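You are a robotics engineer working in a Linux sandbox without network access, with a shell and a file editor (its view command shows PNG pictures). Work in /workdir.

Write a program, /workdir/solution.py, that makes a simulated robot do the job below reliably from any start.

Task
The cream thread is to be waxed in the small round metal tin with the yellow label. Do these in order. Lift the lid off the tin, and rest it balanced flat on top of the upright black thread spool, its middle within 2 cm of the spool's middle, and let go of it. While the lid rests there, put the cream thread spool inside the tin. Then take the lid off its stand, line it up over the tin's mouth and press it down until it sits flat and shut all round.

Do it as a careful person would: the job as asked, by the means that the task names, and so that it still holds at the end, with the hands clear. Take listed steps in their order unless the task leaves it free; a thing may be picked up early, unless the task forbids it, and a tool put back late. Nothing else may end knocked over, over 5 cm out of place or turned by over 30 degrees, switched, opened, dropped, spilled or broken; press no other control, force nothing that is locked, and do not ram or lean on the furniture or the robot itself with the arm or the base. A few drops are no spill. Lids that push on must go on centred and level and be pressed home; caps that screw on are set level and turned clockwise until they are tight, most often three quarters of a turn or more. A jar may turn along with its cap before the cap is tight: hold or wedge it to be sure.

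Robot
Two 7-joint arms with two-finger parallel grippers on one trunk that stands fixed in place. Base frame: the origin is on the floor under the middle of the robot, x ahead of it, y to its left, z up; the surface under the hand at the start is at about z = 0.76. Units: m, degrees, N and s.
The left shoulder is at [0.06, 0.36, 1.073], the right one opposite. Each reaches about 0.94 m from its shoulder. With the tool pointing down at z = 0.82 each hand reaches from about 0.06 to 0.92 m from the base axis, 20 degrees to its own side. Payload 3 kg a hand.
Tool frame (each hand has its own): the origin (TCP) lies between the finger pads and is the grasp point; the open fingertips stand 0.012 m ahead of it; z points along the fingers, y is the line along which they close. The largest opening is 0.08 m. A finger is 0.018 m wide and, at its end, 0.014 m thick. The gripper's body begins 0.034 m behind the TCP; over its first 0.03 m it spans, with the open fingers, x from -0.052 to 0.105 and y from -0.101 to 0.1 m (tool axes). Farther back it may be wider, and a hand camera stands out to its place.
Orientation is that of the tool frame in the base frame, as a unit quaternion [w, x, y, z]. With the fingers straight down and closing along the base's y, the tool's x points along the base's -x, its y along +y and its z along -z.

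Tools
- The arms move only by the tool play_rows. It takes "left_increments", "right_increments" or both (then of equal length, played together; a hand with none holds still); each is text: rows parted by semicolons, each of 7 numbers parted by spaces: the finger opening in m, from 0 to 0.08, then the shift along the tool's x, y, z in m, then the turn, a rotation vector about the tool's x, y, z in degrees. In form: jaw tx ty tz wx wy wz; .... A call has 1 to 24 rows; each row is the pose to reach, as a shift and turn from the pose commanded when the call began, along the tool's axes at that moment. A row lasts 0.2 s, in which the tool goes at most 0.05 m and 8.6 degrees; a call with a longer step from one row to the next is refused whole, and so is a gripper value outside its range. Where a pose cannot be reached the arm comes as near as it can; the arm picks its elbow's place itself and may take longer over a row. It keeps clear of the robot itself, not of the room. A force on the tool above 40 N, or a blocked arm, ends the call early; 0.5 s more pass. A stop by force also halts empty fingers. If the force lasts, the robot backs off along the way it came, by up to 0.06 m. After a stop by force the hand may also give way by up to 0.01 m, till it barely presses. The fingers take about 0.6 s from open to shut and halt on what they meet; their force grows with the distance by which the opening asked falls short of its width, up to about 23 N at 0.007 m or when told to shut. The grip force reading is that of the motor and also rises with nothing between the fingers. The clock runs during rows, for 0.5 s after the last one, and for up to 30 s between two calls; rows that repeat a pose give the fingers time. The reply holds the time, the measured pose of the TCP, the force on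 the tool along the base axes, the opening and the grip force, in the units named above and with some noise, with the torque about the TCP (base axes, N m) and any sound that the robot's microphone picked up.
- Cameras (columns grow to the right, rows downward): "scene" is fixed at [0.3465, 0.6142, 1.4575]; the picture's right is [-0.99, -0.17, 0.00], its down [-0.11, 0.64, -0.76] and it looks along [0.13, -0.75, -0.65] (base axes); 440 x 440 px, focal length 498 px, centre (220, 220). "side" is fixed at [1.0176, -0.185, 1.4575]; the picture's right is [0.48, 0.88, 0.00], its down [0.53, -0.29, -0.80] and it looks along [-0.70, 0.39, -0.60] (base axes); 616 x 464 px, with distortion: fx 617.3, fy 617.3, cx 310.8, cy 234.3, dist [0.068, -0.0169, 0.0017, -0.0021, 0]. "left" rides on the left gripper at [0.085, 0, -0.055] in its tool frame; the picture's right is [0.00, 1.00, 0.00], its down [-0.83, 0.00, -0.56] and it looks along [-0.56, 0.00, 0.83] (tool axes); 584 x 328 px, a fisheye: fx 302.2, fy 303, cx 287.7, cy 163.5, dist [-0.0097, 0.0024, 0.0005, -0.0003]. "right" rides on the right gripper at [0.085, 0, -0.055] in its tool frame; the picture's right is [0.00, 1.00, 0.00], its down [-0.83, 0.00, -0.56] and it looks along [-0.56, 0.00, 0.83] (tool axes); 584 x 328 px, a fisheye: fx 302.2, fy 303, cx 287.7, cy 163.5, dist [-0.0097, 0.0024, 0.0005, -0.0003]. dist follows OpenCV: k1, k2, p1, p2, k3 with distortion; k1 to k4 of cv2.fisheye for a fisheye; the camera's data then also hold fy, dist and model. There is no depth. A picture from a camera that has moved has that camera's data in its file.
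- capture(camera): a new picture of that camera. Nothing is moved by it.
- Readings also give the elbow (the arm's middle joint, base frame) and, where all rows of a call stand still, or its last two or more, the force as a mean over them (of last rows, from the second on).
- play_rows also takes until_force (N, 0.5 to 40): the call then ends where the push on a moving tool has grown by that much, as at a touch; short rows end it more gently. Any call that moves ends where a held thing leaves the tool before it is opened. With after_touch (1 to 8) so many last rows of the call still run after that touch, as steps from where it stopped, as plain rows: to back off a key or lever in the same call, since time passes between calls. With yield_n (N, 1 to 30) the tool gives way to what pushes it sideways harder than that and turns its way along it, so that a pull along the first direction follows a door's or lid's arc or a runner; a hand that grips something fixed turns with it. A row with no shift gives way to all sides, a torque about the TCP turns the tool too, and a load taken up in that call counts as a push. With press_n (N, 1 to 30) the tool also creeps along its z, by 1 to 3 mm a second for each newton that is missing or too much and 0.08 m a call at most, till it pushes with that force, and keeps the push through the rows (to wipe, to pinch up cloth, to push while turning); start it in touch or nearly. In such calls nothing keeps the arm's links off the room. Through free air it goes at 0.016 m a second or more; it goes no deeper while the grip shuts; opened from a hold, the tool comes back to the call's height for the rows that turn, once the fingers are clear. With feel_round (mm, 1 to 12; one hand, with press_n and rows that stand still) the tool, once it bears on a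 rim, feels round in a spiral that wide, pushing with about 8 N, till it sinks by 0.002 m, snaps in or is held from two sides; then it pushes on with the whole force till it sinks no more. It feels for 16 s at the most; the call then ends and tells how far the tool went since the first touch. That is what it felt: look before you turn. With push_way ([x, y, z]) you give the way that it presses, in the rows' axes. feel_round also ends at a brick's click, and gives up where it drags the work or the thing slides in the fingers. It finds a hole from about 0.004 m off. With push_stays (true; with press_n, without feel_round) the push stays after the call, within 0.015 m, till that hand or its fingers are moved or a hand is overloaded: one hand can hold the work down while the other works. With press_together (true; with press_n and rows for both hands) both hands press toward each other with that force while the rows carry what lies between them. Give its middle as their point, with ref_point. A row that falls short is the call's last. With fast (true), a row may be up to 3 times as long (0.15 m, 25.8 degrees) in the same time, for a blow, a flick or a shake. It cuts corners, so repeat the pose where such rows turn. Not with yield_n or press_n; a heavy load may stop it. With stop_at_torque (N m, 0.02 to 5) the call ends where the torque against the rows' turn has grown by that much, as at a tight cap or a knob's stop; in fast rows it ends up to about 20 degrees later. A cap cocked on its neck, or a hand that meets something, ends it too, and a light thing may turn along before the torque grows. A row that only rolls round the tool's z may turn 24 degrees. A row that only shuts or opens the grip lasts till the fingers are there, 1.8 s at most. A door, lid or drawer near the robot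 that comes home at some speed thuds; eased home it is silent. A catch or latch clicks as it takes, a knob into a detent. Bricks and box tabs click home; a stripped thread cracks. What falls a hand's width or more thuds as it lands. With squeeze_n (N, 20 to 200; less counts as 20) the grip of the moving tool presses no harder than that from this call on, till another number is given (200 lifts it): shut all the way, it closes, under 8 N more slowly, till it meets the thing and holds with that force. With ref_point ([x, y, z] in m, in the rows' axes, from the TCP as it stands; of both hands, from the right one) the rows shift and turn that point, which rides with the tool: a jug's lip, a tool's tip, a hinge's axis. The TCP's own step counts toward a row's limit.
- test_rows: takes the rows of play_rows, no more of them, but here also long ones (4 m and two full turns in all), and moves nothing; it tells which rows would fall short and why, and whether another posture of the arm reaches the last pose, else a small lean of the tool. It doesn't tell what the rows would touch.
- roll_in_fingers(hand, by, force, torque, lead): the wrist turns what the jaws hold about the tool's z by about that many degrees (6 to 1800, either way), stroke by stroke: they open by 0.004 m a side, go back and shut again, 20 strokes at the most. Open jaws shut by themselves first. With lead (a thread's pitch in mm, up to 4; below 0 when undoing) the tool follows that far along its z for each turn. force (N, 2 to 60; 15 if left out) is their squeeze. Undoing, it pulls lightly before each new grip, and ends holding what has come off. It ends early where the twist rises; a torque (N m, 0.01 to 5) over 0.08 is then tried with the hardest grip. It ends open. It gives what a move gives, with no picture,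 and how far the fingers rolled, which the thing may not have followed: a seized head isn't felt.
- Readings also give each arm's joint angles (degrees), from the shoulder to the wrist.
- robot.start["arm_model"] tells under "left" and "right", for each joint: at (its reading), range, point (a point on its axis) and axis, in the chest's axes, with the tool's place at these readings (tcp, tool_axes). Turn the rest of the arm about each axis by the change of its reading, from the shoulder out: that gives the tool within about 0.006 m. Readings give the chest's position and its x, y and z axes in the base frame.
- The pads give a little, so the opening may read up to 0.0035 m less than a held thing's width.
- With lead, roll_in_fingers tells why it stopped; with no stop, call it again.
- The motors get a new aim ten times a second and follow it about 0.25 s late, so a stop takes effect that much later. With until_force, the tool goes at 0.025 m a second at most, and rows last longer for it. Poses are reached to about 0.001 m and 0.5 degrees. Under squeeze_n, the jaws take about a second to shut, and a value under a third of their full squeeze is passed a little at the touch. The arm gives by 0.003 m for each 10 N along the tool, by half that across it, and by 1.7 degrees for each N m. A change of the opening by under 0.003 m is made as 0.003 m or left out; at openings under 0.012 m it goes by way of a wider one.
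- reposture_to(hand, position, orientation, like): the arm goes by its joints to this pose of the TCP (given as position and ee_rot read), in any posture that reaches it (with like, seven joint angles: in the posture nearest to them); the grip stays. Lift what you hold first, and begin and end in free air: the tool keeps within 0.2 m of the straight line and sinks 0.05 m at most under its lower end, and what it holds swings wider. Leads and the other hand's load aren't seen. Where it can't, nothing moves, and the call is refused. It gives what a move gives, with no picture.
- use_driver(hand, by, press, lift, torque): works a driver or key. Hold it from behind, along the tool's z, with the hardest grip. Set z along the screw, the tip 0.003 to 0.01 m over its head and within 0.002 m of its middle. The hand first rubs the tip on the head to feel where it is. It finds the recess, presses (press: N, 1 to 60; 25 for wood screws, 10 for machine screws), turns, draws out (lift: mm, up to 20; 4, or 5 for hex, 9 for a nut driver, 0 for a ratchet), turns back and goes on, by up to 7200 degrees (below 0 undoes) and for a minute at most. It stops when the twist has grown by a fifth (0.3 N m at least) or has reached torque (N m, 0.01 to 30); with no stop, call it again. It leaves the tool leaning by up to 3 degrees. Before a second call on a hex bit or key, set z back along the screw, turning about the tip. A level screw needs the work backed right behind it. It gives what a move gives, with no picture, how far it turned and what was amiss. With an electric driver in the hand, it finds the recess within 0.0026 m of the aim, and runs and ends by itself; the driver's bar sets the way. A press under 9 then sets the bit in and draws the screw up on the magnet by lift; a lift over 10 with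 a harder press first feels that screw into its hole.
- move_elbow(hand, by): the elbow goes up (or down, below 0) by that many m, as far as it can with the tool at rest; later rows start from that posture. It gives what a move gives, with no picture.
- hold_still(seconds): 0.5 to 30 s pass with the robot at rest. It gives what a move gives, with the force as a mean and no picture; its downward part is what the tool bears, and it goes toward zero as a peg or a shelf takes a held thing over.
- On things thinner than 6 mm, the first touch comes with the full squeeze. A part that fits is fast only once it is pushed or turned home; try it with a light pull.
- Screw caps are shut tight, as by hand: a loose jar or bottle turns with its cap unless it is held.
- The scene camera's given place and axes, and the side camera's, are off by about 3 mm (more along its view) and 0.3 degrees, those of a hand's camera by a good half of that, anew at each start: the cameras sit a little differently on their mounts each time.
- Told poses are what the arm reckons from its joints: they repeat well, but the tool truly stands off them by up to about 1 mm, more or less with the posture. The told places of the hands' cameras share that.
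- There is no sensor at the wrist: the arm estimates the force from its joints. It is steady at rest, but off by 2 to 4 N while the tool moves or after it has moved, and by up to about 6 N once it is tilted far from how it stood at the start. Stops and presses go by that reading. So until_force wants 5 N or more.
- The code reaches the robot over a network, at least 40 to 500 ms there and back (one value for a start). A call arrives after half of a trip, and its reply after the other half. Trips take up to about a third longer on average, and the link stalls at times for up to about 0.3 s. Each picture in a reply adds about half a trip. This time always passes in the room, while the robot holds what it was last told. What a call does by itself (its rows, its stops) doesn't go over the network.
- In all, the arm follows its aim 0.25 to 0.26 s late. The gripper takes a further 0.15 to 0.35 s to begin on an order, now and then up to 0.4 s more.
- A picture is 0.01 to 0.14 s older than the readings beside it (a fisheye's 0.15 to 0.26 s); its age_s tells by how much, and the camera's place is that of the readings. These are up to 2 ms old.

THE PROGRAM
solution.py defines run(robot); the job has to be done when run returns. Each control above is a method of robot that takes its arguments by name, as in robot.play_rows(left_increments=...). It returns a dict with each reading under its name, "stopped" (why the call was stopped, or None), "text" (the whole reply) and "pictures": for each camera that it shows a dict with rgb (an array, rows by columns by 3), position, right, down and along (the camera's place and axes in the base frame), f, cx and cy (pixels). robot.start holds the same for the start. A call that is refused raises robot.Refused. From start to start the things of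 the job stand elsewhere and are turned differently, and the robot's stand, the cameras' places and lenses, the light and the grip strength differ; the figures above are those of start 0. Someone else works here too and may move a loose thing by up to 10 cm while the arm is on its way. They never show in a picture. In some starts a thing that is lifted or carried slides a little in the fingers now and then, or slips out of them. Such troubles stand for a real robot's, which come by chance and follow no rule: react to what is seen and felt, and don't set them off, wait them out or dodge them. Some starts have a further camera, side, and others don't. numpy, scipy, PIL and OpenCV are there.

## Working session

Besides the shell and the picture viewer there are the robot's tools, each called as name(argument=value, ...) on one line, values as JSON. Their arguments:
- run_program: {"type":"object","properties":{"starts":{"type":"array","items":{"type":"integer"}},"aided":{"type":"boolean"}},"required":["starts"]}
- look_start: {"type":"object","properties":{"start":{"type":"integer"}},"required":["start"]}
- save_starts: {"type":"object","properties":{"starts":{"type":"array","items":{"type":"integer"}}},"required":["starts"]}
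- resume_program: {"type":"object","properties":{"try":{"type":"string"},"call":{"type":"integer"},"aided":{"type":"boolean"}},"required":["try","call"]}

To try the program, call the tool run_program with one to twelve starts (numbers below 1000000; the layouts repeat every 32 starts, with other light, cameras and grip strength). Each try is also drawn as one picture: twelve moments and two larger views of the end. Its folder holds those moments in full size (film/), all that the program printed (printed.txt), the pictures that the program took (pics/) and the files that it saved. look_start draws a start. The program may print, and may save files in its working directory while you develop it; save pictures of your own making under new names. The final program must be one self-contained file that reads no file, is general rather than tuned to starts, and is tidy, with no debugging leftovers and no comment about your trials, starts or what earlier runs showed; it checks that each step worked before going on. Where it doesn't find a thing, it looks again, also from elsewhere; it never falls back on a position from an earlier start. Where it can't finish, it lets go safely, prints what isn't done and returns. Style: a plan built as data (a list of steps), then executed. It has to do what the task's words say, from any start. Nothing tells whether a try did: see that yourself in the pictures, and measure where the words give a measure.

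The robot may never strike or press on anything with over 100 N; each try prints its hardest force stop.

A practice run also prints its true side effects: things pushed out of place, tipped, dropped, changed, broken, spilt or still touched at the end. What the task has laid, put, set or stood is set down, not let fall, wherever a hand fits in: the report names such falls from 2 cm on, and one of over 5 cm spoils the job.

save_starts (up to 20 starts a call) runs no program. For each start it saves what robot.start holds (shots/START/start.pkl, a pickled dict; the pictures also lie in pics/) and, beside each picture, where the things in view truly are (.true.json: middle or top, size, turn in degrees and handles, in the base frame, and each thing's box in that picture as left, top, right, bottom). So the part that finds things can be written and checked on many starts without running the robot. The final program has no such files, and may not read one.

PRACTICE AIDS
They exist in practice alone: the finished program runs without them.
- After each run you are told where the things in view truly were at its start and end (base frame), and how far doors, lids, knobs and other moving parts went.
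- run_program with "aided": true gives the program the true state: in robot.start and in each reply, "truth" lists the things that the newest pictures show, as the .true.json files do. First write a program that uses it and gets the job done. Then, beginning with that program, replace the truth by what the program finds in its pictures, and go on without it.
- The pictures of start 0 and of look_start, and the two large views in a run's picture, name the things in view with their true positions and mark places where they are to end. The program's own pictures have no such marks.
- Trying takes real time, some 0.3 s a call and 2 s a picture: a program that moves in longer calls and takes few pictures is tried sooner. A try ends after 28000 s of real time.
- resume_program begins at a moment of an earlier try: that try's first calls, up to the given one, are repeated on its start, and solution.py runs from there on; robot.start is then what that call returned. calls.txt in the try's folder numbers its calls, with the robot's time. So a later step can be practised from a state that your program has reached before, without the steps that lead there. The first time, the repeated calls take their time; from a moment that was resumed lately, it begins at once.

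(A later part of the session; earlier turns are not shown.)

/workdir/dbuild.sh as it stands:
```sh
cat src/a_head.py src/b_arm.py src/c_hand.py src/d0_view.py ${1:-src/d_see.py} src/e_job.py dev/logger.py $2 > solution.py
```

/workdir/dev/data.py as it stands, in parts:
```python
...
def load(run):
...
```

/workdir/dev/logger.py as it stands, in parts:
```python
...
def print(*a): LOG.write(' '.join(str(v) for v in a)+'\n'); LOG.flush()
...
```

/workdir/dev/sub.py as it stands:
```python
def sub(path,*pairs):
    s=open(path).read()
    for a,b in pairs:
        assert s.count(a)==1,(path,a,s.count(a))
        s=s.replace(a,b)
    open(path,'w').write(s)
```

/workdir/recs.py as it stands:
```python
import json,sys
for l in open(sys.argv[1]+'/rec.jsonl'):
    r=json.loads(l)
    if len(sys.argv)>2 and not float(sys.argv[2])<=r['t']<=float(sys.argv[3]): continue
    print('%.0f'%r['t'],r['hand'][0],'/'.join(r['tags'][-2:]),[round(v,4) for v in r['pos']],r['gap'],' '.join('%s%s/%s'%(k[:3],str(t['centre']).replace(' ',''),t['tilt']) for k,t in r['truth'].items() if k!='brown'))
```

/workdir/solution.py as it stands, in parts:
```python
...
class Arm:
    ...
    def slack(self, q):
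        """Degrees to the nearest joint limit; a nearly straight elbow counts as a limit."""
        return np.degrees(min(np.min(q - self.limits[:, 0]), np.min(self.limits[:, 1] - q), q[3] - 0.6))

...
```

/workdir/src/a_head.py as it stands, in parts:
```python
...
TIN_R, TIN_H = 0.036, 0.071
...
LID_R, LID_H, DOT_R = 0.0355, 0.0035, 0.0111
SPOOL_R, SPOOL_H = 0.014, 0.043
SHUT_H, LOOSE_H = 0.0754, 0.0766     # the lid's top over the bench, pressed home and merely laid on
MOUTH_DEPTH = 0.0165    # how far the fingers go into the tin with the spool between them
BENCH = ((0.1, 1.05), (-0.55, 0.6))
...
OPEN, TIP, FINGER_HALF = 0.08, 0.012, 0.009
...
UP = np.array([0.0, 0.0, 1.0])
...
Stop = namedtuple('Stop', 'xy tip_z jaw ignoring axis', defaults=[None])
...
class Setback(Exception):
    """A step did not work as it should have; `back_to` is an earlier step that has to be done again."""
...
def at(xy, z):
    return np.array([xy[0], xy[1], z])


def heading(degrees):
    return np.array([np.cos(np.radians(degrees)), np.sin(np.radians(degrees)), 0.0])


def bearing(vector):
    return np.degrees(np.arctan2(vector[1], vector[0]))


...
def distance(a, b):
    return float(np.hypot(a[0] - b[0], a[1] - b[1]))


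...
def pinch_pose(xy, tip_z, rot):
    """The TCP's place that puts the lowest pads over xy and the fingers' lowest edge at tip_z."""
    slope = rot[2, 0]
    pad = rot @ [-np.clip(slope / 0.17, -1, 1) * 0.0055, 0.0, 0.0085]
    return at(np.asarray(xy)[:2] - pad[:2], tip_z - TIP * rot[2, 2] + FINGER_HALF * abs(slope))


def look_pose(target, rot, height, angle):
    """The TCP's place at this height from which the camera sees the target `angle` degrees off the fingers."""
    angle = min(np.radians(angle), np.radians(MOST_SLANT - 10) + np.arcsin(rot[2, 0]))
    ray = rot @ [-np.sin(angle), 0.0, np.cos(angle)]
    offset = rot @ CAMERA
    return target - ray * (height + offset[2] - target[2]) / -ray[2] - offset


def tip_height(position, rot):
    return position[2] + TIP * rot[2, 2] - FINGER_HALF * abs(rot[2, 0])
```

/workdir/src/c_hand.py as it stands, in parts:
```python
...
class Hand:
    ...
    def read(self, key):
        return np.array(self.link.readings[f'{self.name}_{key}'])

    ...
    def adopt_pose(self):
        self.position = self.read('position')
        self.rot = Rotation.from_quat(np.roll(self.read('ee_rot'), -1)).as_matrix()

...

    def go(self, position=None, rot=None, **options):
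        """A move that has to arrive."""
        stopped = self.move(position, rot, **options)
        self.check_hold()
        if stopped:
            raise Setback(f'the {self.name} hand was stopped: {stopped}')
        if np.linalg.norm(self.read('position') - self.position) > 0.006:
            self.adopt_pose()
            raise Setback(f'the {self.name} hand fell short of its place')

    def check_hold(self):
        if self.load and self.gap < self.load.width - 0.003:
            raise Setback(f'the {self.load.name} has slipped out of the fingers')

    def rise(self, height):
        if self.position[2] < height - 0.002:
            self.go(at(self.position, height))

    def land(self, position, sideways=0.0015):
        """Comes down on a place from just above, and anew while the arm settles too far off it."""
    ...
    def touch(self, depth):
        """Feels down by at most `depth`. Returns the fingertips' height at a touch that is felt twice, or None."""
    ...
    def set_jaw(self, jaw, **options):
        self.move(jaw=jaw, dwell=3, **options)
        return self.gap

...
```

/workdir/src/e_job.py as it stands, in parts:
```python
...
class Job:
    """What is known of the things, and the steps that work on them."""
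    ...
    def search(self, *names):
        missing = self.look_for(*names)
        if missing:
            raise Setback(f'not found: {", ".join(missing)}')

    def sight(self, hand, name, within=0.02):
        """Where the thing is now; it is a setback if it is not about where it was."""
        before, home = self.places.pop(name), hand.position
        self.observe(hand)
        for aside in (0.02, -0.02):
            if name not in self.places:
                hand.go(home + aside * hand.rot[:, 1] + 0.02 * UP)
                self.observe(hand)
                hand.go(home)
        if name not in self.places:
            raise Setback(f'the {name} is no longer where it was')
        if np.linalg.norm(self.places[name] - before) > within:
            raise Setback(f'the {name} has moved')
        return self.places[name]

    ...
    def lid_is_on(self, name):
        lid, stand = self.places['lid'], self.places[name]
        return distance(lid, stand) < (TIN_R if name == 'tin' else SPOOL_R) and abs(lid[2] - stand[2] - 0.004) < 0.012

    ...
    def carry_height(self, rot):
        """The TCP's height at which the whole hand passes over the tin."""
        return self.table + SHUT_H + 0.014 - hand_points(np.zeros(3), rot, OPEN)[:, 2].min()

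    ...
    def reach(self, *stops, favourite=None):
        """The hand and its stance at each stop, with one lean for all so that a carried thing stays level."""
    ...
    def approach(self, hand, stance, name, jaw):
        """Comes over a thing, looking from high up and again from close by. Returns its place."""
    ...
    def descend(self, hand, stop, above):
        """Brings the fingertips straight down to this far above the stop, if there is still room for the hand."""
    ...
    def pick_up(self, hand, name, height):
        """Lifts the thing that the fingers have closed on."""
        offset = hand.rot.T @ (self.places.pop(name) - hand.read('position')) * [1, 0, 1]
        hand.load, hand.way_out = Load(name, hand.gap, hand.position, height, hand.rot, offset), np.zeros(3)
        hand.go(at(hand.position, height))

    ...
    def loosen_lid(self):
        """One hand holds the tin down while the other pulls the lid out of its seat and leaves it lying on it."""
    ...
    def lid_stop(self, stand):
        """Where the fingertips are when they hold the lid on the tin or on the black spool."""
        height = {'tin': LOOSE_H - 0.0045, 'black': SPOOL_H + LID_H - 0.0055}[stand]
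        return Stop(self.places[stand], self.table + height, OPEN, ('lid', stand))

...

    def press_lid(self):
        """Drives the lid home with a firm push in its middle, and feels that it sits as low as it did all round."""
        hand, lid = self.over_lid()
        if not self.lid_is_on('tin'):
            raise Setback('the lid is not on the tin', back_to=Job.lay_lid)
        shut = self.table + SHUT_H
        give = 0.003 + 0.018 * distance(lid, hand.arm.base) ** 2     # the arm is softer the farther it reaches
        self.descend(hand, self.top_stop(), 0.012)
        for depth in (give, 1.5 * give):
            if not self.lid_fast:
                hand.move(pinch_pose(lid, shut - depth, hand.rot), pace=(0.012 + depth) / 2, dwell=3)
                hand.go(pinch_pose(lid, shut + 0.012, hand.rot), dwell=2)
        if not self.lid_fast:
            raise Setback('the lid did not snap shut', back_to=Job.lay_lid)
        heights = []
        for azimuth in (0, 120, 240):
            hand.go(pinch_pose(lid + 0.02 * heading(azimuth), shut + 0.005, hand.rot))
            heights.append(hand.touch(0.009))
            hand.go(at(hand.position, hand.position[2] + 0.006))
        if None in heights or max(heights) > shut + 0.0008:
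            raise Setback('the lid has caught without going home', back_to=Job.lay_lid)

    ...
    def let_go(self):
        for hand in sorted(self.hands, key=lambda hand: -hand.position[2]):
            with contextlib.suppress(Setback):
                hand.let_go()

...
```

View /workdir/m.png

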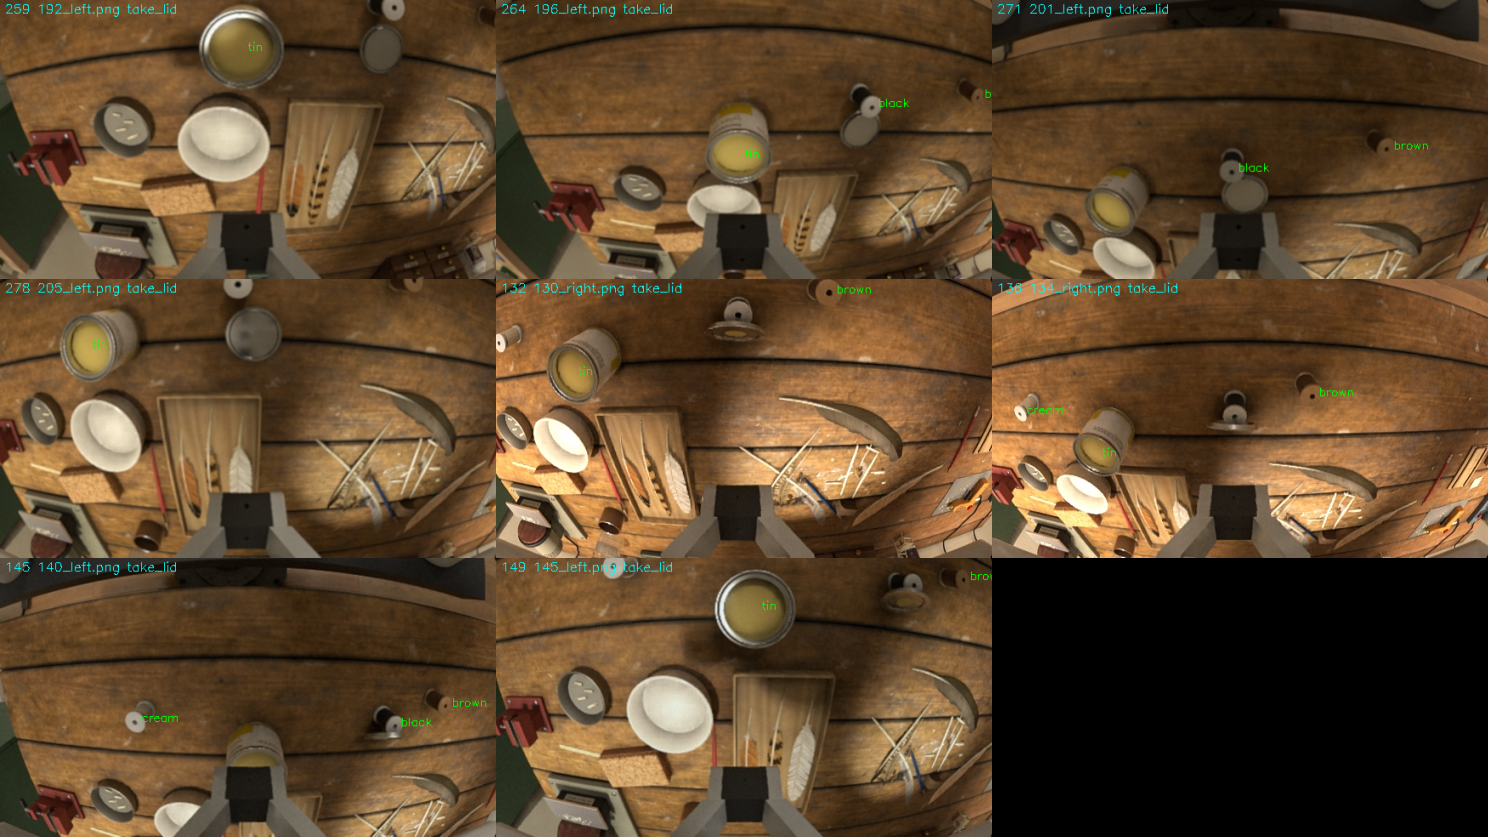

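```bash
cd /workdir && for r in 031_start10 031_start7; do echo "== $r"; grep -v "look_for\|reach\|calibrate" runs/$r/log.txt | sed -n '/pull the lid loose/,/done: rest/p' | cut -c1-130; grep "set_jaw/take_lid\|pick_up\| rest_lid" runs/$r/trace.txt | sed 's/q \[.*\] F/F/' | cut -c1-150 | head -14; done; python recs.py runs/031_start10 180 300 | cut -c1-200
```

```text
== 031_start10
done: pull the lid loose
    sight r lid [ 0.3051 -0.0553  0.8367] err [-3.9  2.7]
    sight r lid [ 0.3089 -0.0563  0.8367] err [-0.1  1.7]
    set_jaw ((0.0,), 0.0688, ['pop'])
rest the lid on the black spool: the lid has slipped out of the fingers
    STOP move stopped in row 1 (right hand): the held thing left the tool; the commanded pose is now the measured one
    STOP move stopped in row 8 (right hand): the force on the tool changed by as much as was asked; the commanded pose now lies on
    STOP move stopped in row 2 (right hand): the force on the tool changed by as much as was asked; the commanded pose now lies on
    touch 0.8366
    sight l lid [ 0.3098 -0.0562  0.8355] err [ 0.8 -1.2]
    sight l lid [ 0.3103 -0.056   0.8355] err [ 1.3 -1. ]
    hold_plan ('right', -30)
    sight r lid [ 0.3078 -0.0536  0.8355] err [-1.2  1.4]
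    sight r lid [ 0.3068 -0.0535  0.8355] err [-2.2  1.5]
    sight r lid [ 0.3063 -0.0532  0.8355] err [-2.7  1.8]
    set_jaw ((0.0,), 0.0716, ['pop', 'snap'])
    STOP move stopped in row 6 (left hand): the force on the tool changed by as much as was asked; the commanded pose now lies on 
    STOP move stopped in row 3 (left hand): the force on the tool changed by as much as was asked; the commanded pose now lies on 
    touch 0.8361
    set_jaw ((0.08,), 0.08, ['pop', 'snap'])
    set_jaw ((0.0,), 0.069, ['pop', 'snap'])
    set_jaw ((0.08,), 0.08, ['pop', 'snap', 'pop'])
    set_jaw ((0.08,), 0.08, ['pop', 'snap', 'pop'])
    sight r lid [ 0.3082 -0.0535  0.8367] err [-0.8  1.5]
    sight r lid [ 0.3083 -0.0533  0.8367] err [-0.7  1.7]
    set_jaw ((0.0,), 0.0689, ['pop', 'snap', 'pop'])
    STOP move stopped in row 1 (right hand): the held thing left the tool; the commanded pose is now the measured one
rest the lid on the black spool: the lid has slipped out of the fingers
    STOP move stopped in row 6 (right hand): the force on the tool changed by as much as was asked; the commanded pose now lies on
    STOP move stopped in row 2 (right hand): the force on the tool changed by as much as was asked; the commanded pose now lies on
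    touch 0.8364
    sight l lid [ 0.311  -0.0535  0.8355] err [ 1.  -0.5]
    sight l lid [ 0.3115 -0.0533  0.8355] err [ 1.5 -0.3]
    hold_plan ('right', -30)
    sight r lid [ 0.3088 -0.0508  0.8355] err [-1.2  2.2]
    sight r lid [ 0.308  -0.0509  0.8355] err [-2.   2.1]
    sight r lid [ 0.3074 -0.0509  0.8355] err [-2.6  2.1]
    set_jaw ((0.0,), 0.0716, ['pop', 'snap', 'pop', 'snap'])
    STOP move stopped in row 6 (left hand): the force on the tool changed by as much as was asked; the commanded pose now lies on 
    STOP move stopped in row 3 (left hand): the force on the tool changed by as much as was asked; the commanded pose now lies on 
    touch 0.8362
    set_jaw ((0.08,), 0.08, ['pop', 'snap', 'pop', 'snap'])
    set_jaw ((0.0,), 0.0689, ['pop', 'snap', 'pop', 'snap'])
    set_jaw ((0.08,), 0.08, ['pop', 'snap', 'pop', 'snap', 'pop'])
    set_jaw ((0.08,), 0.08, ['pop', 'snap', 'pop', 'snap', 'pop'])
    sight r lid [ 0.3098 -0.0518  0.8367] err [-0.2  1.2]
    sight r lid [ 0.3097 -0.0515  0.8367] err [-0.3  1.5]
    set_jaw ((0.0,), 0.0688, ['pop', 'snap', 'pop', 'snap', 'pop'])
    STOP move stopped in row 1 (right hand): the held thing left the tool; the commanded pose is now the measured one
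rest the lid on the black spool: the lid has slipped out of the fingers
    STOP move stopped in row 6 (right hand): the force on the tool changed by as much as was asked; the commanded pose now lies on
    STOP move stopped in row 2 (right hand): the force on the tool changed by as much as was asked; the commanded pose now lies on
    touch 0.8366
    sight l lid [ 0.3097 -0.0526  0.8355] err [ 0.7 -0.6]
    sight l lid [ 0.3102 -0.0525  0.8355] err [ 1.2 -0.5]
    hold_plan ('right', -30)
    sight r lid [ 0.3072 -0.0498  0.8355] err [-1.8  2.2]
    sight r lid [ 0.3067 -0.05    0.8355] err [-2.3  2. ]
    sight r lid [ 0.3064 -0.0496  0.8355] err [-2.6  2.4]
    set_jaw ((0.0,), 0.0718, ['pop', 'snap', 'pop', 'snap', 'pop', 'snap'])
    STOP move stopped in row 6 (left hand): the force on the tool changed by as much as was asked; the commanded pose now lies on 
    STOP move stopped in row 3 (left hand): the force on the tool changed by as much as was asked; the commanded pose now lies on 
    touch 0.8362
    set_jaw ((0.08,), 0.08, ['pop', 'snap', 'pop', 'snap', 'pop', 'snap'])
    set_jaw ((0.0,), 0.0689, ['pop', 'snap', 'pop', 'snap', 'pop', 'snap'])
    set_jaw ((0.08,), 0.0798, ['pop', 'snap', 'pop', 'snap', 'pop', 'snap', 'pop'])
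    set_jaw ((0.08,), 0.08, ['pop', 'snap', 'pop', 'snap', 'pop', 'snap', 'pop'])
    sight r lid [ 0.3081 -0.0501  0.8367] err [-0.9  0.9]
    sight r lid [ 0.3082 -0.0502  0.8367] err [-0.8  0.8]
    set_jaw ((0.0,), 0.0689, ['pop', 'snap', 'pop', 'snap', 'pop', 'snap', 'pop'])
    held: grip [-0.3346  0.      6.8178] seen [3.8069 1.1251 6.8178] true (array([-0.8,  0. , 10.8]), 0)
    sight r black [0.3568 0.1622 0.8031] err [-0.2  1.2]
    STOP move stopped in row 6 (right hand): the force on the tool changed by as much as was asked; the commanded pose now lies on
    STOP move stopped in row 3 (right hand): the force on the tool changed by as much as was asked; the commanded pose now lies on
    touch 0.8049
    set_jaw ((0.08,), 0.0798, ['pop', 'snap', 'pop', 'snap', 'pop', 'snap', 'pop'])
    sight r lid [0.362  0.1623 0.8066] err [-1.   1.3]
done: rest the lid on the black spool
184.5 r set_jaw/take_lid [ 0.3089 -0.0563  0.8437] miss [0.1 0.5 0.2] 0.3 F [-1.  1.  1.] gap 0.0688 
185.7 r pick_up/take_lid [ 0.3089 -0.0563  0.8615] miss [0.3 0.4 0.7] 0.2 F [-1.  1. -1.] gap 0.0641 
301.8 r set_jaw/take_lid [ 0.3083 -0.0533  0.8437] miss [-0.5  0.1  0. ] 0.0 F [0. 0. 2.] gap 0.0689 
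303.2 r pick_up/take_lid [ 0.3083 -0.0533  0.8615] miss [-0.3  0.2 -0.2] 0.0 F [-1.  1.  1.] gap 0.0623 STOP
427.0 r set_jaw/take_lid [ 0.3094 -0.0508  0.8434] miss [-0.1 -0.5  0.1] 0.3 F [-1.  2.  1.] gap 0.0688 
428.4 r pick_up/take_lid [ 0.3094 -0.0508  0.8615] miss [ 0.  -0.6  0.1] 0.0 F [-2.  1. -1.] gap 0.0634 STOP
548.6 r set_jaw/take_lid [ 0.3082 -0.0502  0.8437] miss [-0.1  0.3 -0.2] 0.3 F [0. 1. 2.] gap 0.0689 
549.7 r pick_up/take_lid [ 0.3082 -0.0502  0.8615] miss [-0.2  0.3  0.3] 0.2 F [-1.  1. -0.] gap 0.0689 
553.0 r rest_lid [0.3908 0.1591 0.8615] miss [ 0.7 -0.1  0.2] 0.4 F [1. 0. 1.] gap 0.0688 
556.5 r rest_lid [0.3606 0.1611 0.8615] miss [ 0.2 -0.7  0.3] 0.2 F [0. 1. 2.] gap 0.0688 
559.2 r rest_lid [0.3606 0.1611 0.8214] miss [1.  0.3 0.7] 0.2 F [-1.  0.  2.] gap 0.0688 
564.0 r rest_lid [0.3614 0.1611 0.8176] miss [0.  0.1 0.2] 0.0 F [-1.  1.  0.] gap 0.0688 
569.0 r rest_lid [0.3404 0.1621 0.8816] miss [-1.   0.2  0.3] 0.0 F [ 0.  1. -0.] gap 0.0798 
596.7 l pick_up/lower_spool [ 0.3973 -0.0104  0.8921] miss [0.2 0.6 0.5] 0.5 F [ 1. -0. -0.] gap 0.0270 
== 031_start7
done: pull the lid loose
    sight r lid [ 0.4355 -0.0749  0.8367] err [-1.5 -0.9]
    sight r lid [ 0.4355 -0.074   0.8367] err [-1.5  0. ]
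    set_jaw ((0.0,), 0.0694, ['pop'])
    held: grip [ 0.4498 -0.      7.6   ] seen [0.7298 0.1091 7.6   ] true (array([-0.8, -0.5,  7.4]), 0)
    sight r black [0.4119 0.1571 0.8031] err [-1.1  0.1]
    STOP move stopped in row 1 (right hand): the held thing left the tool; the commanded pose is now the measured one
rest the lid on the black spool: the lid has slipped out of the fingers
    touch None
    sight r lid [0.4144 0.1549 0.8066] err [-0.6  0.9]
    sight r lid [0.4139 0.1548 0.8066] err [-1.1  0.8]
    set_jaw ((0.0,), 0.0687, ['pop'])
    held: grip [0.2445 0.     7.    ] seen [0.0024 0.2397 7.    ] true (array([-1.6, -0.5,  6.7]), 0)
    sight r black [0.4119 0.1573 0.8031] err [-1.1  0.3]
    STOP move stopped in row 7 (right hand): the force on the tool changed by as much as was asked; the commanded pose now lies on
    STOP move stopped in row 4 (right hand): the force on the tool changed by as much as was asked; the commanded pose now lies on
    touch 0.8016
    set_jaw ((0.08,), 0.0797, ['pop'])
    sight r lid [0.412  0.1569 0.8066] err [-1.   0.9]
done: rest the lid on the black spool
166.9 r set_jaw/take_lid [ 0.4355 -0.0737  0.8435] miss [ 0.4 -0.   0.8] 0.5 F [-1.  1.  2.] gap 0.0694 
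167.9 r pick_up/take_lid [ 0.4355 -0.0737  0.8615] miss [-0.8 -0.6 -0.2] 0.5 F [-1. -0.  1.] gap 0.0694 
169.9 r rest_lid [0.4455 0.1562 0.8615] miss [ 0.8 -0.6  0.5] 0.5 F [-2.  1.  2.] gap 0.0689 
173.0 r rest_lid [0.4126 0.157  0.8615] miss [ 1.1 -0.7  1.6] 0.0 F [-0.  1.  2.] gap 0.0557 STOP
210.2 r set_jaw/take_lid [0.4137 0.155  0.8132] miss [ 0.4 -0.7  0.4] 0.4 F [-0.  1.  2.] gap 0.0687 
211.3 r pick_up/take_lid [0.4137 0.155  0.8615] miss [-0.3 -0.3  0.1] 0.4 F [-0.  2.  2.] gap 0.0687 
212.2 r rest_lid [0.4464 0.1571 0.8615] miss [-0.2 -0.3  0.1] 0.4 F [-2.  2.  2.] gap 0.0687 
215.2 r rest_lid [0.4119 0.157  0.8615] miss [-0.2 -0.5 -0.2] 0.4 F [-1.  2.  4.] gap 0.0687 
217.6 r rest_lid [0.4119 0.157  0.8216] miss [ 0.9 -0.6  0. ] 0.4 F [-2.  0.  3.] gap 0.0687 
222.2 r rest_lid [0.4127 0.1575 0.8145] miss [-0.6 -0.9 -0.2] 0.1 F [-1.  1.  3.] gap 0.0687 
226.7 r rest_lid [0.3948 0.1568 0.8819] miss [-0.3 -0.8 -0.1] 0.1 F [0. 2. 1.] gap 0.0797 
252.3 l pick_up/lower_spool [ 0.3888 -0.2644  0.8921] miss [-0.1 -0.2  0.2] 0.0 F [2. 2. 0.] gap 0.0269 
292.5 r set_jaw/take_lid [0.4118 0.1569 0.8136] miss [0.6 0.2 0. ] 0.3 F [-0. -0. -1.] gap 0.0688 
293.6 r pick_up/take_lid [0.4118 0.1569 0.8615] miss [-0.4 -0.3  0. ] 0.3 F [-1.  2. -1.] gap 0.0688 
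196 r take_lid/rest_lid [0.3095, -0.0563, 1.0] 0.0 tin[0.309,-0.056,0.795]/0 lid[0.309,-0.055,0.835]/0 bla[0.357,0.161,0.781]/0 cre[0.397,-0.01,0.781]/0
207 l take_lid/rest_lid [0.3089, -0.0535, 0.9507] 0.0 tin[0.309,-0.056,0.795]/0 lid[0.309,-0.055,0.835]/0 bla[0.357,0.161,0.781]/0 cre[0.397,-0.01,0.781]/0
211 l take_lid/rest_lid [0.3054, -0.0554, 0.8962] 0.0 tin[0.309,-0.056,0.795]/0 lid[0.309,-0.055,0.835]/0 bla[0.357,0.161,0.781]/0 cre[0.397,-0.01,0.781]/0
225 r take_lid/rest_lid [0.2604, -0.0268, 0.9604] 0.08 tin[0.309,-0.056,0.795]/0 lid[0.309,-0.055,0.835]/0 bla[0.357,0.161,0.781]/0 cre[0.397,-0.01,0.781]/0
229 r take_lid/rest_lid [0.2608, -0.0273, 0.8714] 0.08 tin[0.309,-0.056,0.795]/0 lid[0.309,-0.055,0.835]/0 bla[0.357,0.161,0.781]/0 cre[0.397,-0.01,0.781]/0
234 r take_lid/rest_lid [0.2645, -0.0297, 0.8209] 0.08 tin[0.309,-0.056,0.795]/0 lid[0.309,-0.055,0.835]/0 bla[0.357,0.161,0.781]/0 cre[0.397,-0.01,0.781]/0
289 r take_lid/rest_lid [0.3064, -0.0537, 0.9497] 0.08 tin[0.309,-0.055,0.795]/0 lid[0.309,-0.055,0.835]/0 bla[0.357,0.161,0.781]/0 cre[0.397,-0.01,0.781]/0
293 r take_lid/rest_lid [0.3038, -0.0503, 0.8971] 0.08 tin[0.309,-0.055,0.795]/0 lid[0.309,-0.055,0.835]/0 bla[0.357,0.161,0.781]/0 cre[0.397,-0.01,0.781]/0
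```

```bash
cd /workdir && for r in 030_start10 031_start10; do echo "== $r"; sed -n '/def lid_stop/,/def rest_lid/p' runs/$r/solution.py; done; grep "set_jaw/take_lid\|pick_up" runs/030_start10/trace.txt | cut -c1-170; grep "held:" runs/030_start10/log.txt; for d in runs/034_*; do echo -n "$d "; grep "held:" $d/log.txt | sed 's/.*true (array(\[\(.*\)\]), \(.*\))/[\1 t\2]/' | tr -d '\n ' ; echo; done
```

```text
== 030_start10
    def lid_stop(self, stand):
        """Where the fingertips are when they hold the lid on the tin or on the black spool."""
        height = {'tin': SHUT_H - 0.0038, 'black': SPOOL_H + LID_H - 0.007}[stand]
        return Stop(self.places[stand], self.table + height, OPEN, ('lid', stand))

    def take_lid(self, target):
        """Grips the lid where it lies and lifts it. Returns the hand and its stance for the target."""
        self.search('lid', 'tin', 'black')
        stand = next((name for name in ('tin', 'black') if self.lid_is_on(name)), None)
        if stand == 'tin' and self.lid_fast:
            self.loosen_lid()
        lid = self.places['lid']
        stop = self.lid_stop(stand) if stand else Stop(lid, max(self.table, lid[2] - 0.007), OPEN, ('lid',))
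        hand, (taking, laying) = self.reach(stop._replace(xy=lid), self.lid_stop(target))
        lid, tip_z = self.approach(hand, taking, 'lid', OPEN), stop.tip_z
        self.descend(hand, stop._replace(xy=lid), 0.012)
        if tip_z < self.table + 0.005:
            tip_z = (hand.touch(0.018) or tip_z) + 0.0003
        for higher in (0.0, 0.0008, 0.0016):
            hand.land(pinch_pose(lid, tip_z + higher, hand.rot))
            if hand.set_jaw(0.0, squeeze_n=20) < 0.0703 or stand != 'tin':
                break
            hand.set_jaw(OPEN)
        if not 0.066 < hand.gap < 0.0706:
            raise Setback('the lid is not in the grip')
        self.pick_up(hand, 'lid', self.carry_height(hand.rot))
        return hand, laying

    def rest_lid(self):
== 031_start10
    def lid_stop(self, stand):
        """Where the fingertips are when they hold the lid on the tin or on the black spool."""
        height = {'tin': LOOSE_H, 'black': SPOOL_H + LID_H}[stand] - 0.005
        return Stop(self.places[stand], self.table + height, OPEN, ('lid', stand))

    def take_lid(self, target):
        """Grips the lid where it lies and lifts it. Returns the hand and its stance for the target."""
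        self.search('lid', 'tin', 'black')
        stand = next((name for name in ('tin', 'black') if self.lid_is_on(name)), None)
        if stand == 'tin' and self.lid_fast:
            self.loosen_lid()
        lid = self.places['lid']
        stop = self.lid_stop(stand) if stand else Stop(lid, max(self.table, lid[2] - 0.007), OPEN, ('lid',))
        hand, (taking, laying) = self.reach(stop._replace(xy=lid), self.lid_stop(target))
        lid, tip_z = self.approach(hand, taking, 'lid', OPEN), stop.tip_z
        self.descend(hand, stop._replace(xy=lid), 0.012)
        if tip_z < self.table + 0.005:
            tip_z = (hand.touch(0.018) or tip_z) + 0.0003
        for higher in (0.0, 0.0008, 0.0016):
            hand.land(pinch_pose(lid, tip_z + higher, hand.rot))
            if hand.set_jaw(0.0, squeeze_n=20) < 0.0703 or stand != 'tin':
                break
            hand.set_jaw(OPEN)
        if not 0.066 < hand.gap < 0.0706:
            raise Setback('the lid is not in the grip')
        self.pick_up(hand, 'lid', self.carry_height(hand.rot))
        return hand, laying

    def rest_lid(self):
    held: grip [-0.3515  0.      6.9179] seen [-1.4     1.3067  6.9179] true (array([-1.6,  0.3,  6.6]), 0)
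    held: grip [ 5.5328 -0.      5.9563] seen [ 5.9001 -0.0392  5.8647] true (array([4.9, 0.3, 5.3]), 1)
runs/034_start32 [-1.3,-0.2,6.9t0][-0.6,-0.4,6.7t0][-0.1,0.4,6.t0]
runs/034_start33 [0.,0.3,7.2t0][0.4,-0.3,7.5t0][-0.5,-0.2,6.5t0]
runs/034_start35 [-0.3,0.2,7.9t0][0.2,0.,7.6t0][-0.3,-0.2,5.9t0]
runs/034_start37 [0.6,-0.5,8.4t0][0.6,0.2,8.1t0]
runs/034_start38 [-0.2,0.4,8.3t0]
runs/034_start40 [-0.7,-0.1,7.1t0][0.,0.3,7.4t0][0.5,0.4,6.2t0]
runs/034_start42 [0.1,-1.,7.6t0][0.1,-0.7,7.7t0][4.8,0.,7.4t1]
runs/034_start43 [2.5,-0.1,7.t0][1.9,0.,6.9t0][2.,-0.6,6.1t0]
runs/034_start44 [2.5,1.1,7.4t0][2.3,0.7,7.8t0][2.7,0.8,5.8t0]
runs/034_start49 [6.4,0.7,7.6t0][6.2,0.4,7.5t0][3.9,-0.5,6.9t0]
runs/034_start51 [5.,0.5,8.8t0][5.1,-0.4,8.6t0][5.5,-0.,7.1t0]
runs/034_start75 [0.4,0.1,7.8t0][-0.2,0.,7.3t0][-1.2,-0.,7.t0]grep: runs/030_start10/trace.txt: No such file or directory
```

```bash
cd /workdir
cp -r src src_034 && python - <<'E'
exec(open('dev/sub.py').read())
s=open('src/e_job.py').read()
a=s.index("    def lid_stop(self, stand):"); b=s.index("    def press_lid(self):")
new='''    def lid_stop(self, stand):
        """Where the fingertips are when they hold the lid on the tin or on the black spool."""
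        height = {'tin': LOOSE_H - 0.0045, 'black': SPOOL_H + LID_H - LID_GRIP}[stand]
        return Stop(self.places[stand], self.table + height, OPEN, ('lid', stand))

    def outlook(self, hand, name, rot):
        """The TCP's place from which the camera sees the thing while the lid hangs beside it, over the bench."""
        over = look_pose(self.places[name], rot, self.carry_height(rot) + 0.01, 26)
        aside = {'tin': 0.072, 'black': 0.05}[name] * rot[:, 1]
        return min(over - aside, over + aside, key=lambda place: distance(place, hand.position))

    def grip_lid(self, hand, tip_z):
        """Closes the fingers on the lid's rim; a little higher if they meet the tin, which is wider."""
        for higher in (0.0, 0.0008, 0.0016):
            hand.land(pinch_pose(self.places['lid'], tip_z + higher, hand.rot))
            if hand.set_jaw(0.0, squeeze_n=20) < 0.0705:
                break
            hand.set_jaw(OPEN)
        if not 0.064 < hand.gap < 0.0705:
            raise Setback('the lid is not in the grip')

    def slide_lid(self, hand, tip_z, toward):
        """Sets the lid part way over the tin's edge, where the fingers can take it deeper."""
        tin, way = self.places['tin'], heading(bearing(hand.rot[:, 0]))
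        self.grip_lid(hand, tip_z)
        self.places['lid'] = at(tin + np.copysign(0.026, way @ (toward - tin)) * way, self.places['lid'][2])
        hand.go(hand.position + 0.002 * UP)
        hand.go(pinch_pose(self.places['lid'], tip_z + 0.002, hand.rot), pace=0.01)
        hand.set_jaw(OPEN)

    def take_lid(self, target):
        """Grips the lid where it lies and lifts it. Returns the hand and its stance for the target."""
        self.search('lid', 'tin', 'black')
        stand = next((name for name in ('tin', 'black') if self.lid_is_on(name)), None)
        if stand == 'tin' and self.lid_fast:
            self.loosen_lid()
        lid = self.places['lid']
        stop = self.lid_stop(stand) if stand else Stop(lid, max(self.table, lid[2] - LID_GRIP), OPEN, ('lid',))
        hand, (taking, laying) = self.reach(stop._replace(xy=lid), self.lid_stop(target))
        lid, tip_z = self.approach(hand, taking, 'lid', OPEN), stop.tip_z
        self.descend(hand, stop._replace(xy=lid), 0.012)
        if stand == 'tin':
            self.slide_lid(hand, tip_z, self.places[target])
            tip_z = self.table + LOOSE_H - LID_GRIP
        elif tip_z < self.table + 0.005:
            tip_z = (hand.touch(0.018) or tip_z) + 0.0003
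        self.grip_lid(hand, tip_z)
        self.pick_up(hand, 'lid', self.carry_height(hand.rot))
        return hand, laying

    def rest_lid(self):
        """Lays the lid flat on the black spool."""
        hand, laying = self.take_lid('black')
        hand.go(self.outlook(hand, 'black', laying.rot), laying.rot)
        top = self.sight(hand, 'black', 0.03) + LID_H * UP
        rest = top - hand.rot @ hand.load.offset
        hand.go(at(rest, self.carry_height(hand.rot)))
        hand.go(rest + 0.008 * UP, pace=0.005, until_force=10)
        touched = hand.touch(0.014)
        hand.check_hold()
        if touched is None:
            raise Setback('the lid did not come down on the black spool')
        hand.load, hand.way_out = None, 0.03 * UP
        hand.go(hand.position + 0.001 * UP)
        hand.let_go()
        self.places['lid'] = top
        hand.go(look_pose(top, hand.rot, self.carry_height(hand.rot) + 0.02, 38))
        self.sight(hand, 'lid', 0.009)

    def lay_lid(self):
        """Lays the lid on the tin's mouth, centred and without pressing it."""
        hand, laying = self.take_lid('tin')
        outlook = self.outlook(hand, 'tin', laying.rot)
        hand.go(outlook, laying.rot)
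        top = at(self.sight(hand, 'tin', 0.03), self.table + LOOSE_H)
        rest = top + 0.002 * UP - hand.rot @ hand.load.offset
        rest[2] += max(0.0, self.table + TIN_H + 0.002 - tip_height(rest, hand.rot))
        hand.go(at(rest, self.carry_height(hand.rot)))
        hand.land(rest, sideways=0.0007)
        hand.load, hand.way_out = None, 0.02 * UP
        hand.let_go()
        self.places['lid'] = top
        hand.go(outlook)
        if distance(self.sight(hand, 'lid'), top) > 0.0022:
            raise Setback('the lid lies off centre')

'''
open('src/e_job.py','w').write(s[:a]+new+s[b:])
sub('src/a_head.py',("MOUTH_DEPTH = 0.0165 ","LID_GRIP = 0.0075       # how far the fingertips reach under the top of the lid that they carry\nMOUTH_DEPTH = 0.0165 "))
sub('src/c_hand.py',("self.load.width - 0.003","self.load.width - 0.0045"))
E
cat >> dev/logger.py <<'E'

_lay=Job.sight
def _sight(s,h,n,*a):
    r=_lay(s,h,n,*a)
    if _sys._getframe(1).f_code.co_name=='lay_lid' and n=='lid' and 'lid' in LAST and 'tin' in LAST:
        print('    laid: seen %s true %s'%(((r-_sys._getframe(1).f_locals['top'])[:2]*1000).round(1),((np.array(LAST['lid']['centre'])-LAST['tin']['centre'])[:2]*1000).round(1)))
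    return r
Job.sight=_sight
E
sh dbuild.sh && python -c "import ast;ast.parse(open('solution.py').read())"; grep "fell short" -B3 runs/034_start51/log.txt | cut -c1-150; grep "load_tin\|lower_spool" runs/034_start51/trace.txt | cut -c1-170 | head -20; awk '{ if ($0 ~ /miss/) { split($0,a,"miss \\["); split(a[2],b,"\\]"); n=split(b[1],c," "); if (c[1]^2+c[2]^2+c[3]^2>30 && $0 !~ /STOP|touch|press/) print } }' runs/034_start51/trace.txt | cut -c1-200
```

```text
    look_for (('cream',), [])
    reach ('right', [((-60, 0), 28), ((0, 0), 7)], 't=159')
    sight r cream [ 0.8242 -0.1319  0.8034] err [ 1.2 -0.9]
put the cream spool in the tin: the right hand fell short of its place
    look_for (('tin', 'black', 'lid'), [])
put the cream spool in the tin: the right hand fell short of its place
171.6 r approach/lower_spool [ 0.8218 -0.1277  0.8634] miss [-0.4 -0.1 -0.1] 0.2 q [18. 64. -1. 47.  1. 68. 76.] F [-1.  0. -0.] gap 0.0520 
207.2 r approach/lower_spool [ 0.8328 -0.2331  0.8634] miss [ 0.   0.1 -0.7] 0.2 q [  8.  59.   3.  56.  -3.  64. -50.] F [ 0. -0. -1.] gap 0.0525 
209.4 r descend/lower_spool [ 0.8352 -0.2287  0.8634] miss [0.1 0.2 0.6] 0.2 q [  8.  60.   3.  54.  -3.  65. -50.] F [ 0. -1. -1.] gap 0.0525 
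212.4 r descend/lower_spool [ 0.8352 -0.2287  0.8064] miss [ 0.5  0.2 -0.3] 0.2 q [  8.  66.   3.  52.  -3.  62. -50.] F [ 0. -0.  2.] gap 0.0525 
214.9 r set_jaw/lower_spool [ 0.8352 -0.2287  0.8064] miss [0.7 0.1 0.5] 0.3 q [  8.  66.   3.  52.  -3.  61. -50.] F [ 0. -0.  3.] gap 0.0270 
216.1 r pick_up/lower_spool [ 0.8352 -0.2287  0.8924] miss [ 0.2  0.5 -1. ] 0.3 q [  8.  58.   3.  54.  -3.  68. -50.] F [-1. -0. -2.] gap 0.0270 
218.3 r lower_spool/load_tin [ 0.7326 -0.0818  0.8924] miss [-0.3 -0.9 -0.2] 0.5 q [28. 43. -7. 82.  6. 56. 19.] F [ 0.  1. -1.] gap 0.0270 
220.3 r descend/lower_spool [ 0.7059 -0.0803  0.8924] miss [-0.1 -1.4 -0.9] 0.2 q [29. 39. -8. 90.  6. 52. 20.] F [-0. -1.  0.] gap 0.0270 
222.9 r descend/lower_spool [ 0.7059 -0.0803  0.8454] miss [-0.2 -0.6  0.4] 0.2 q [29. 43. -7. 89.  6. 48. 20.] F [-0. -0. -0.] gap 0.0270 
224.9 r lower_spool/load_tin [ 0.7059 -0.0803  0.8269] miss [ 0.4 -0.4 -0.1] 0.2 q [29. 45. -7. 89.  6. 46. 20.] F [-1.  0.  0.] gap 0.0270 
226.2 r set_jaw/lower_spool [ 0.7059 -0.0803  0.8269] miss [ 0.4 -0.3  0. ] 0.2 q [29. 45. -7. 89.  6. 46. 20.] F [-1. -0.  0.] gap 0.0310 
228.8 r set_jaw/lower_spool [ 0.7059 -0.0803  0.8269] miss [ 0.4 -0.3  0.1] 0.2 q [29. 45. -7. 89.  6. 46. 20.] F [-1.  0.  0.] gap 0.0000 
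229.9 r leave_tin/lower_spool [ 0.7059 -0.0803  0.8618] miss [-0.4 -0.2 -0.9] 0.2 q [29. 42. -7. 90.  6. 49. 20.] F [-1. -0.  0.] gap 0.0000 
174.0 r sight/approach [ 0.8391 -0.1177  0.8834] miss [-7.6 -4.6 -8.6] 0.1 q [17. 74. -1. 28.  1. 78. 77.] F [ 0.  1. -2.] gap 0.0520 
175.0 r rise/travel [ 0.8315 -0.1223  0.95  ] miss [ -2.9  -0.3 -19.2] 0.1 q [17. 68. -1. 31.  1. 81. 77.] F [ 0.  0. -1.] gap 0.0520 
```

```bash
cd /workdir && python - <<'E'
exec(open('dev/sub.py').read())
sub('src/c_hand.py',
('''    def go(self, position=None, rot=None, **options):
        """A move that has to arrive."""
''','''    def go(self, position=None, rot=None, slack=0.006, **options):
        """A move that has to arrive, to within the slack."""
'''),
('''        if np.linalg.norm(self.read('position') - self.position) > 0.006:
            self.adopt_pose()
            raise''','''        miss = np.linalg.norm(self.read('position') - self.position)
        if miss > 0.006:
            self.adopt_pose()
        if miss > slack:
            raise'''),
("self.go(at(self.position, height))","self.go(at(self.position, height), slack=0.04)"))
sub('src/e_job.py',("hand.go(home + aside * hand.rot[:, 1] + 0.02 * UP)","hand.go(home + aside * hand.rot[:, 1] + 0.02 * UP, slack=0.03)"))
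E
sh dbuild.sh && python -c "import ast;ast.parse(open('solution.py').read())"; cat > res.sh <<'E'
n=${1:-$(ls -d runs/* | tail -1 | sed 's/runs\///;s/_.*//')}; for d in runs/${n}_*; do echo -n "${d#runs/} "; grep "held:\|laid:" $d/log.txt | sed 's/.*seen \[\(.*\)\] true (array(\[\(.*\)\]), \(.*\))/H[\2 t\3]/;s/.*laid: seen \(.*\) true \(.*\)/L\1\2/' | tr -d '\n' | sed 's/  */ /g'; echo; done
E
```

```text
(no output)
```

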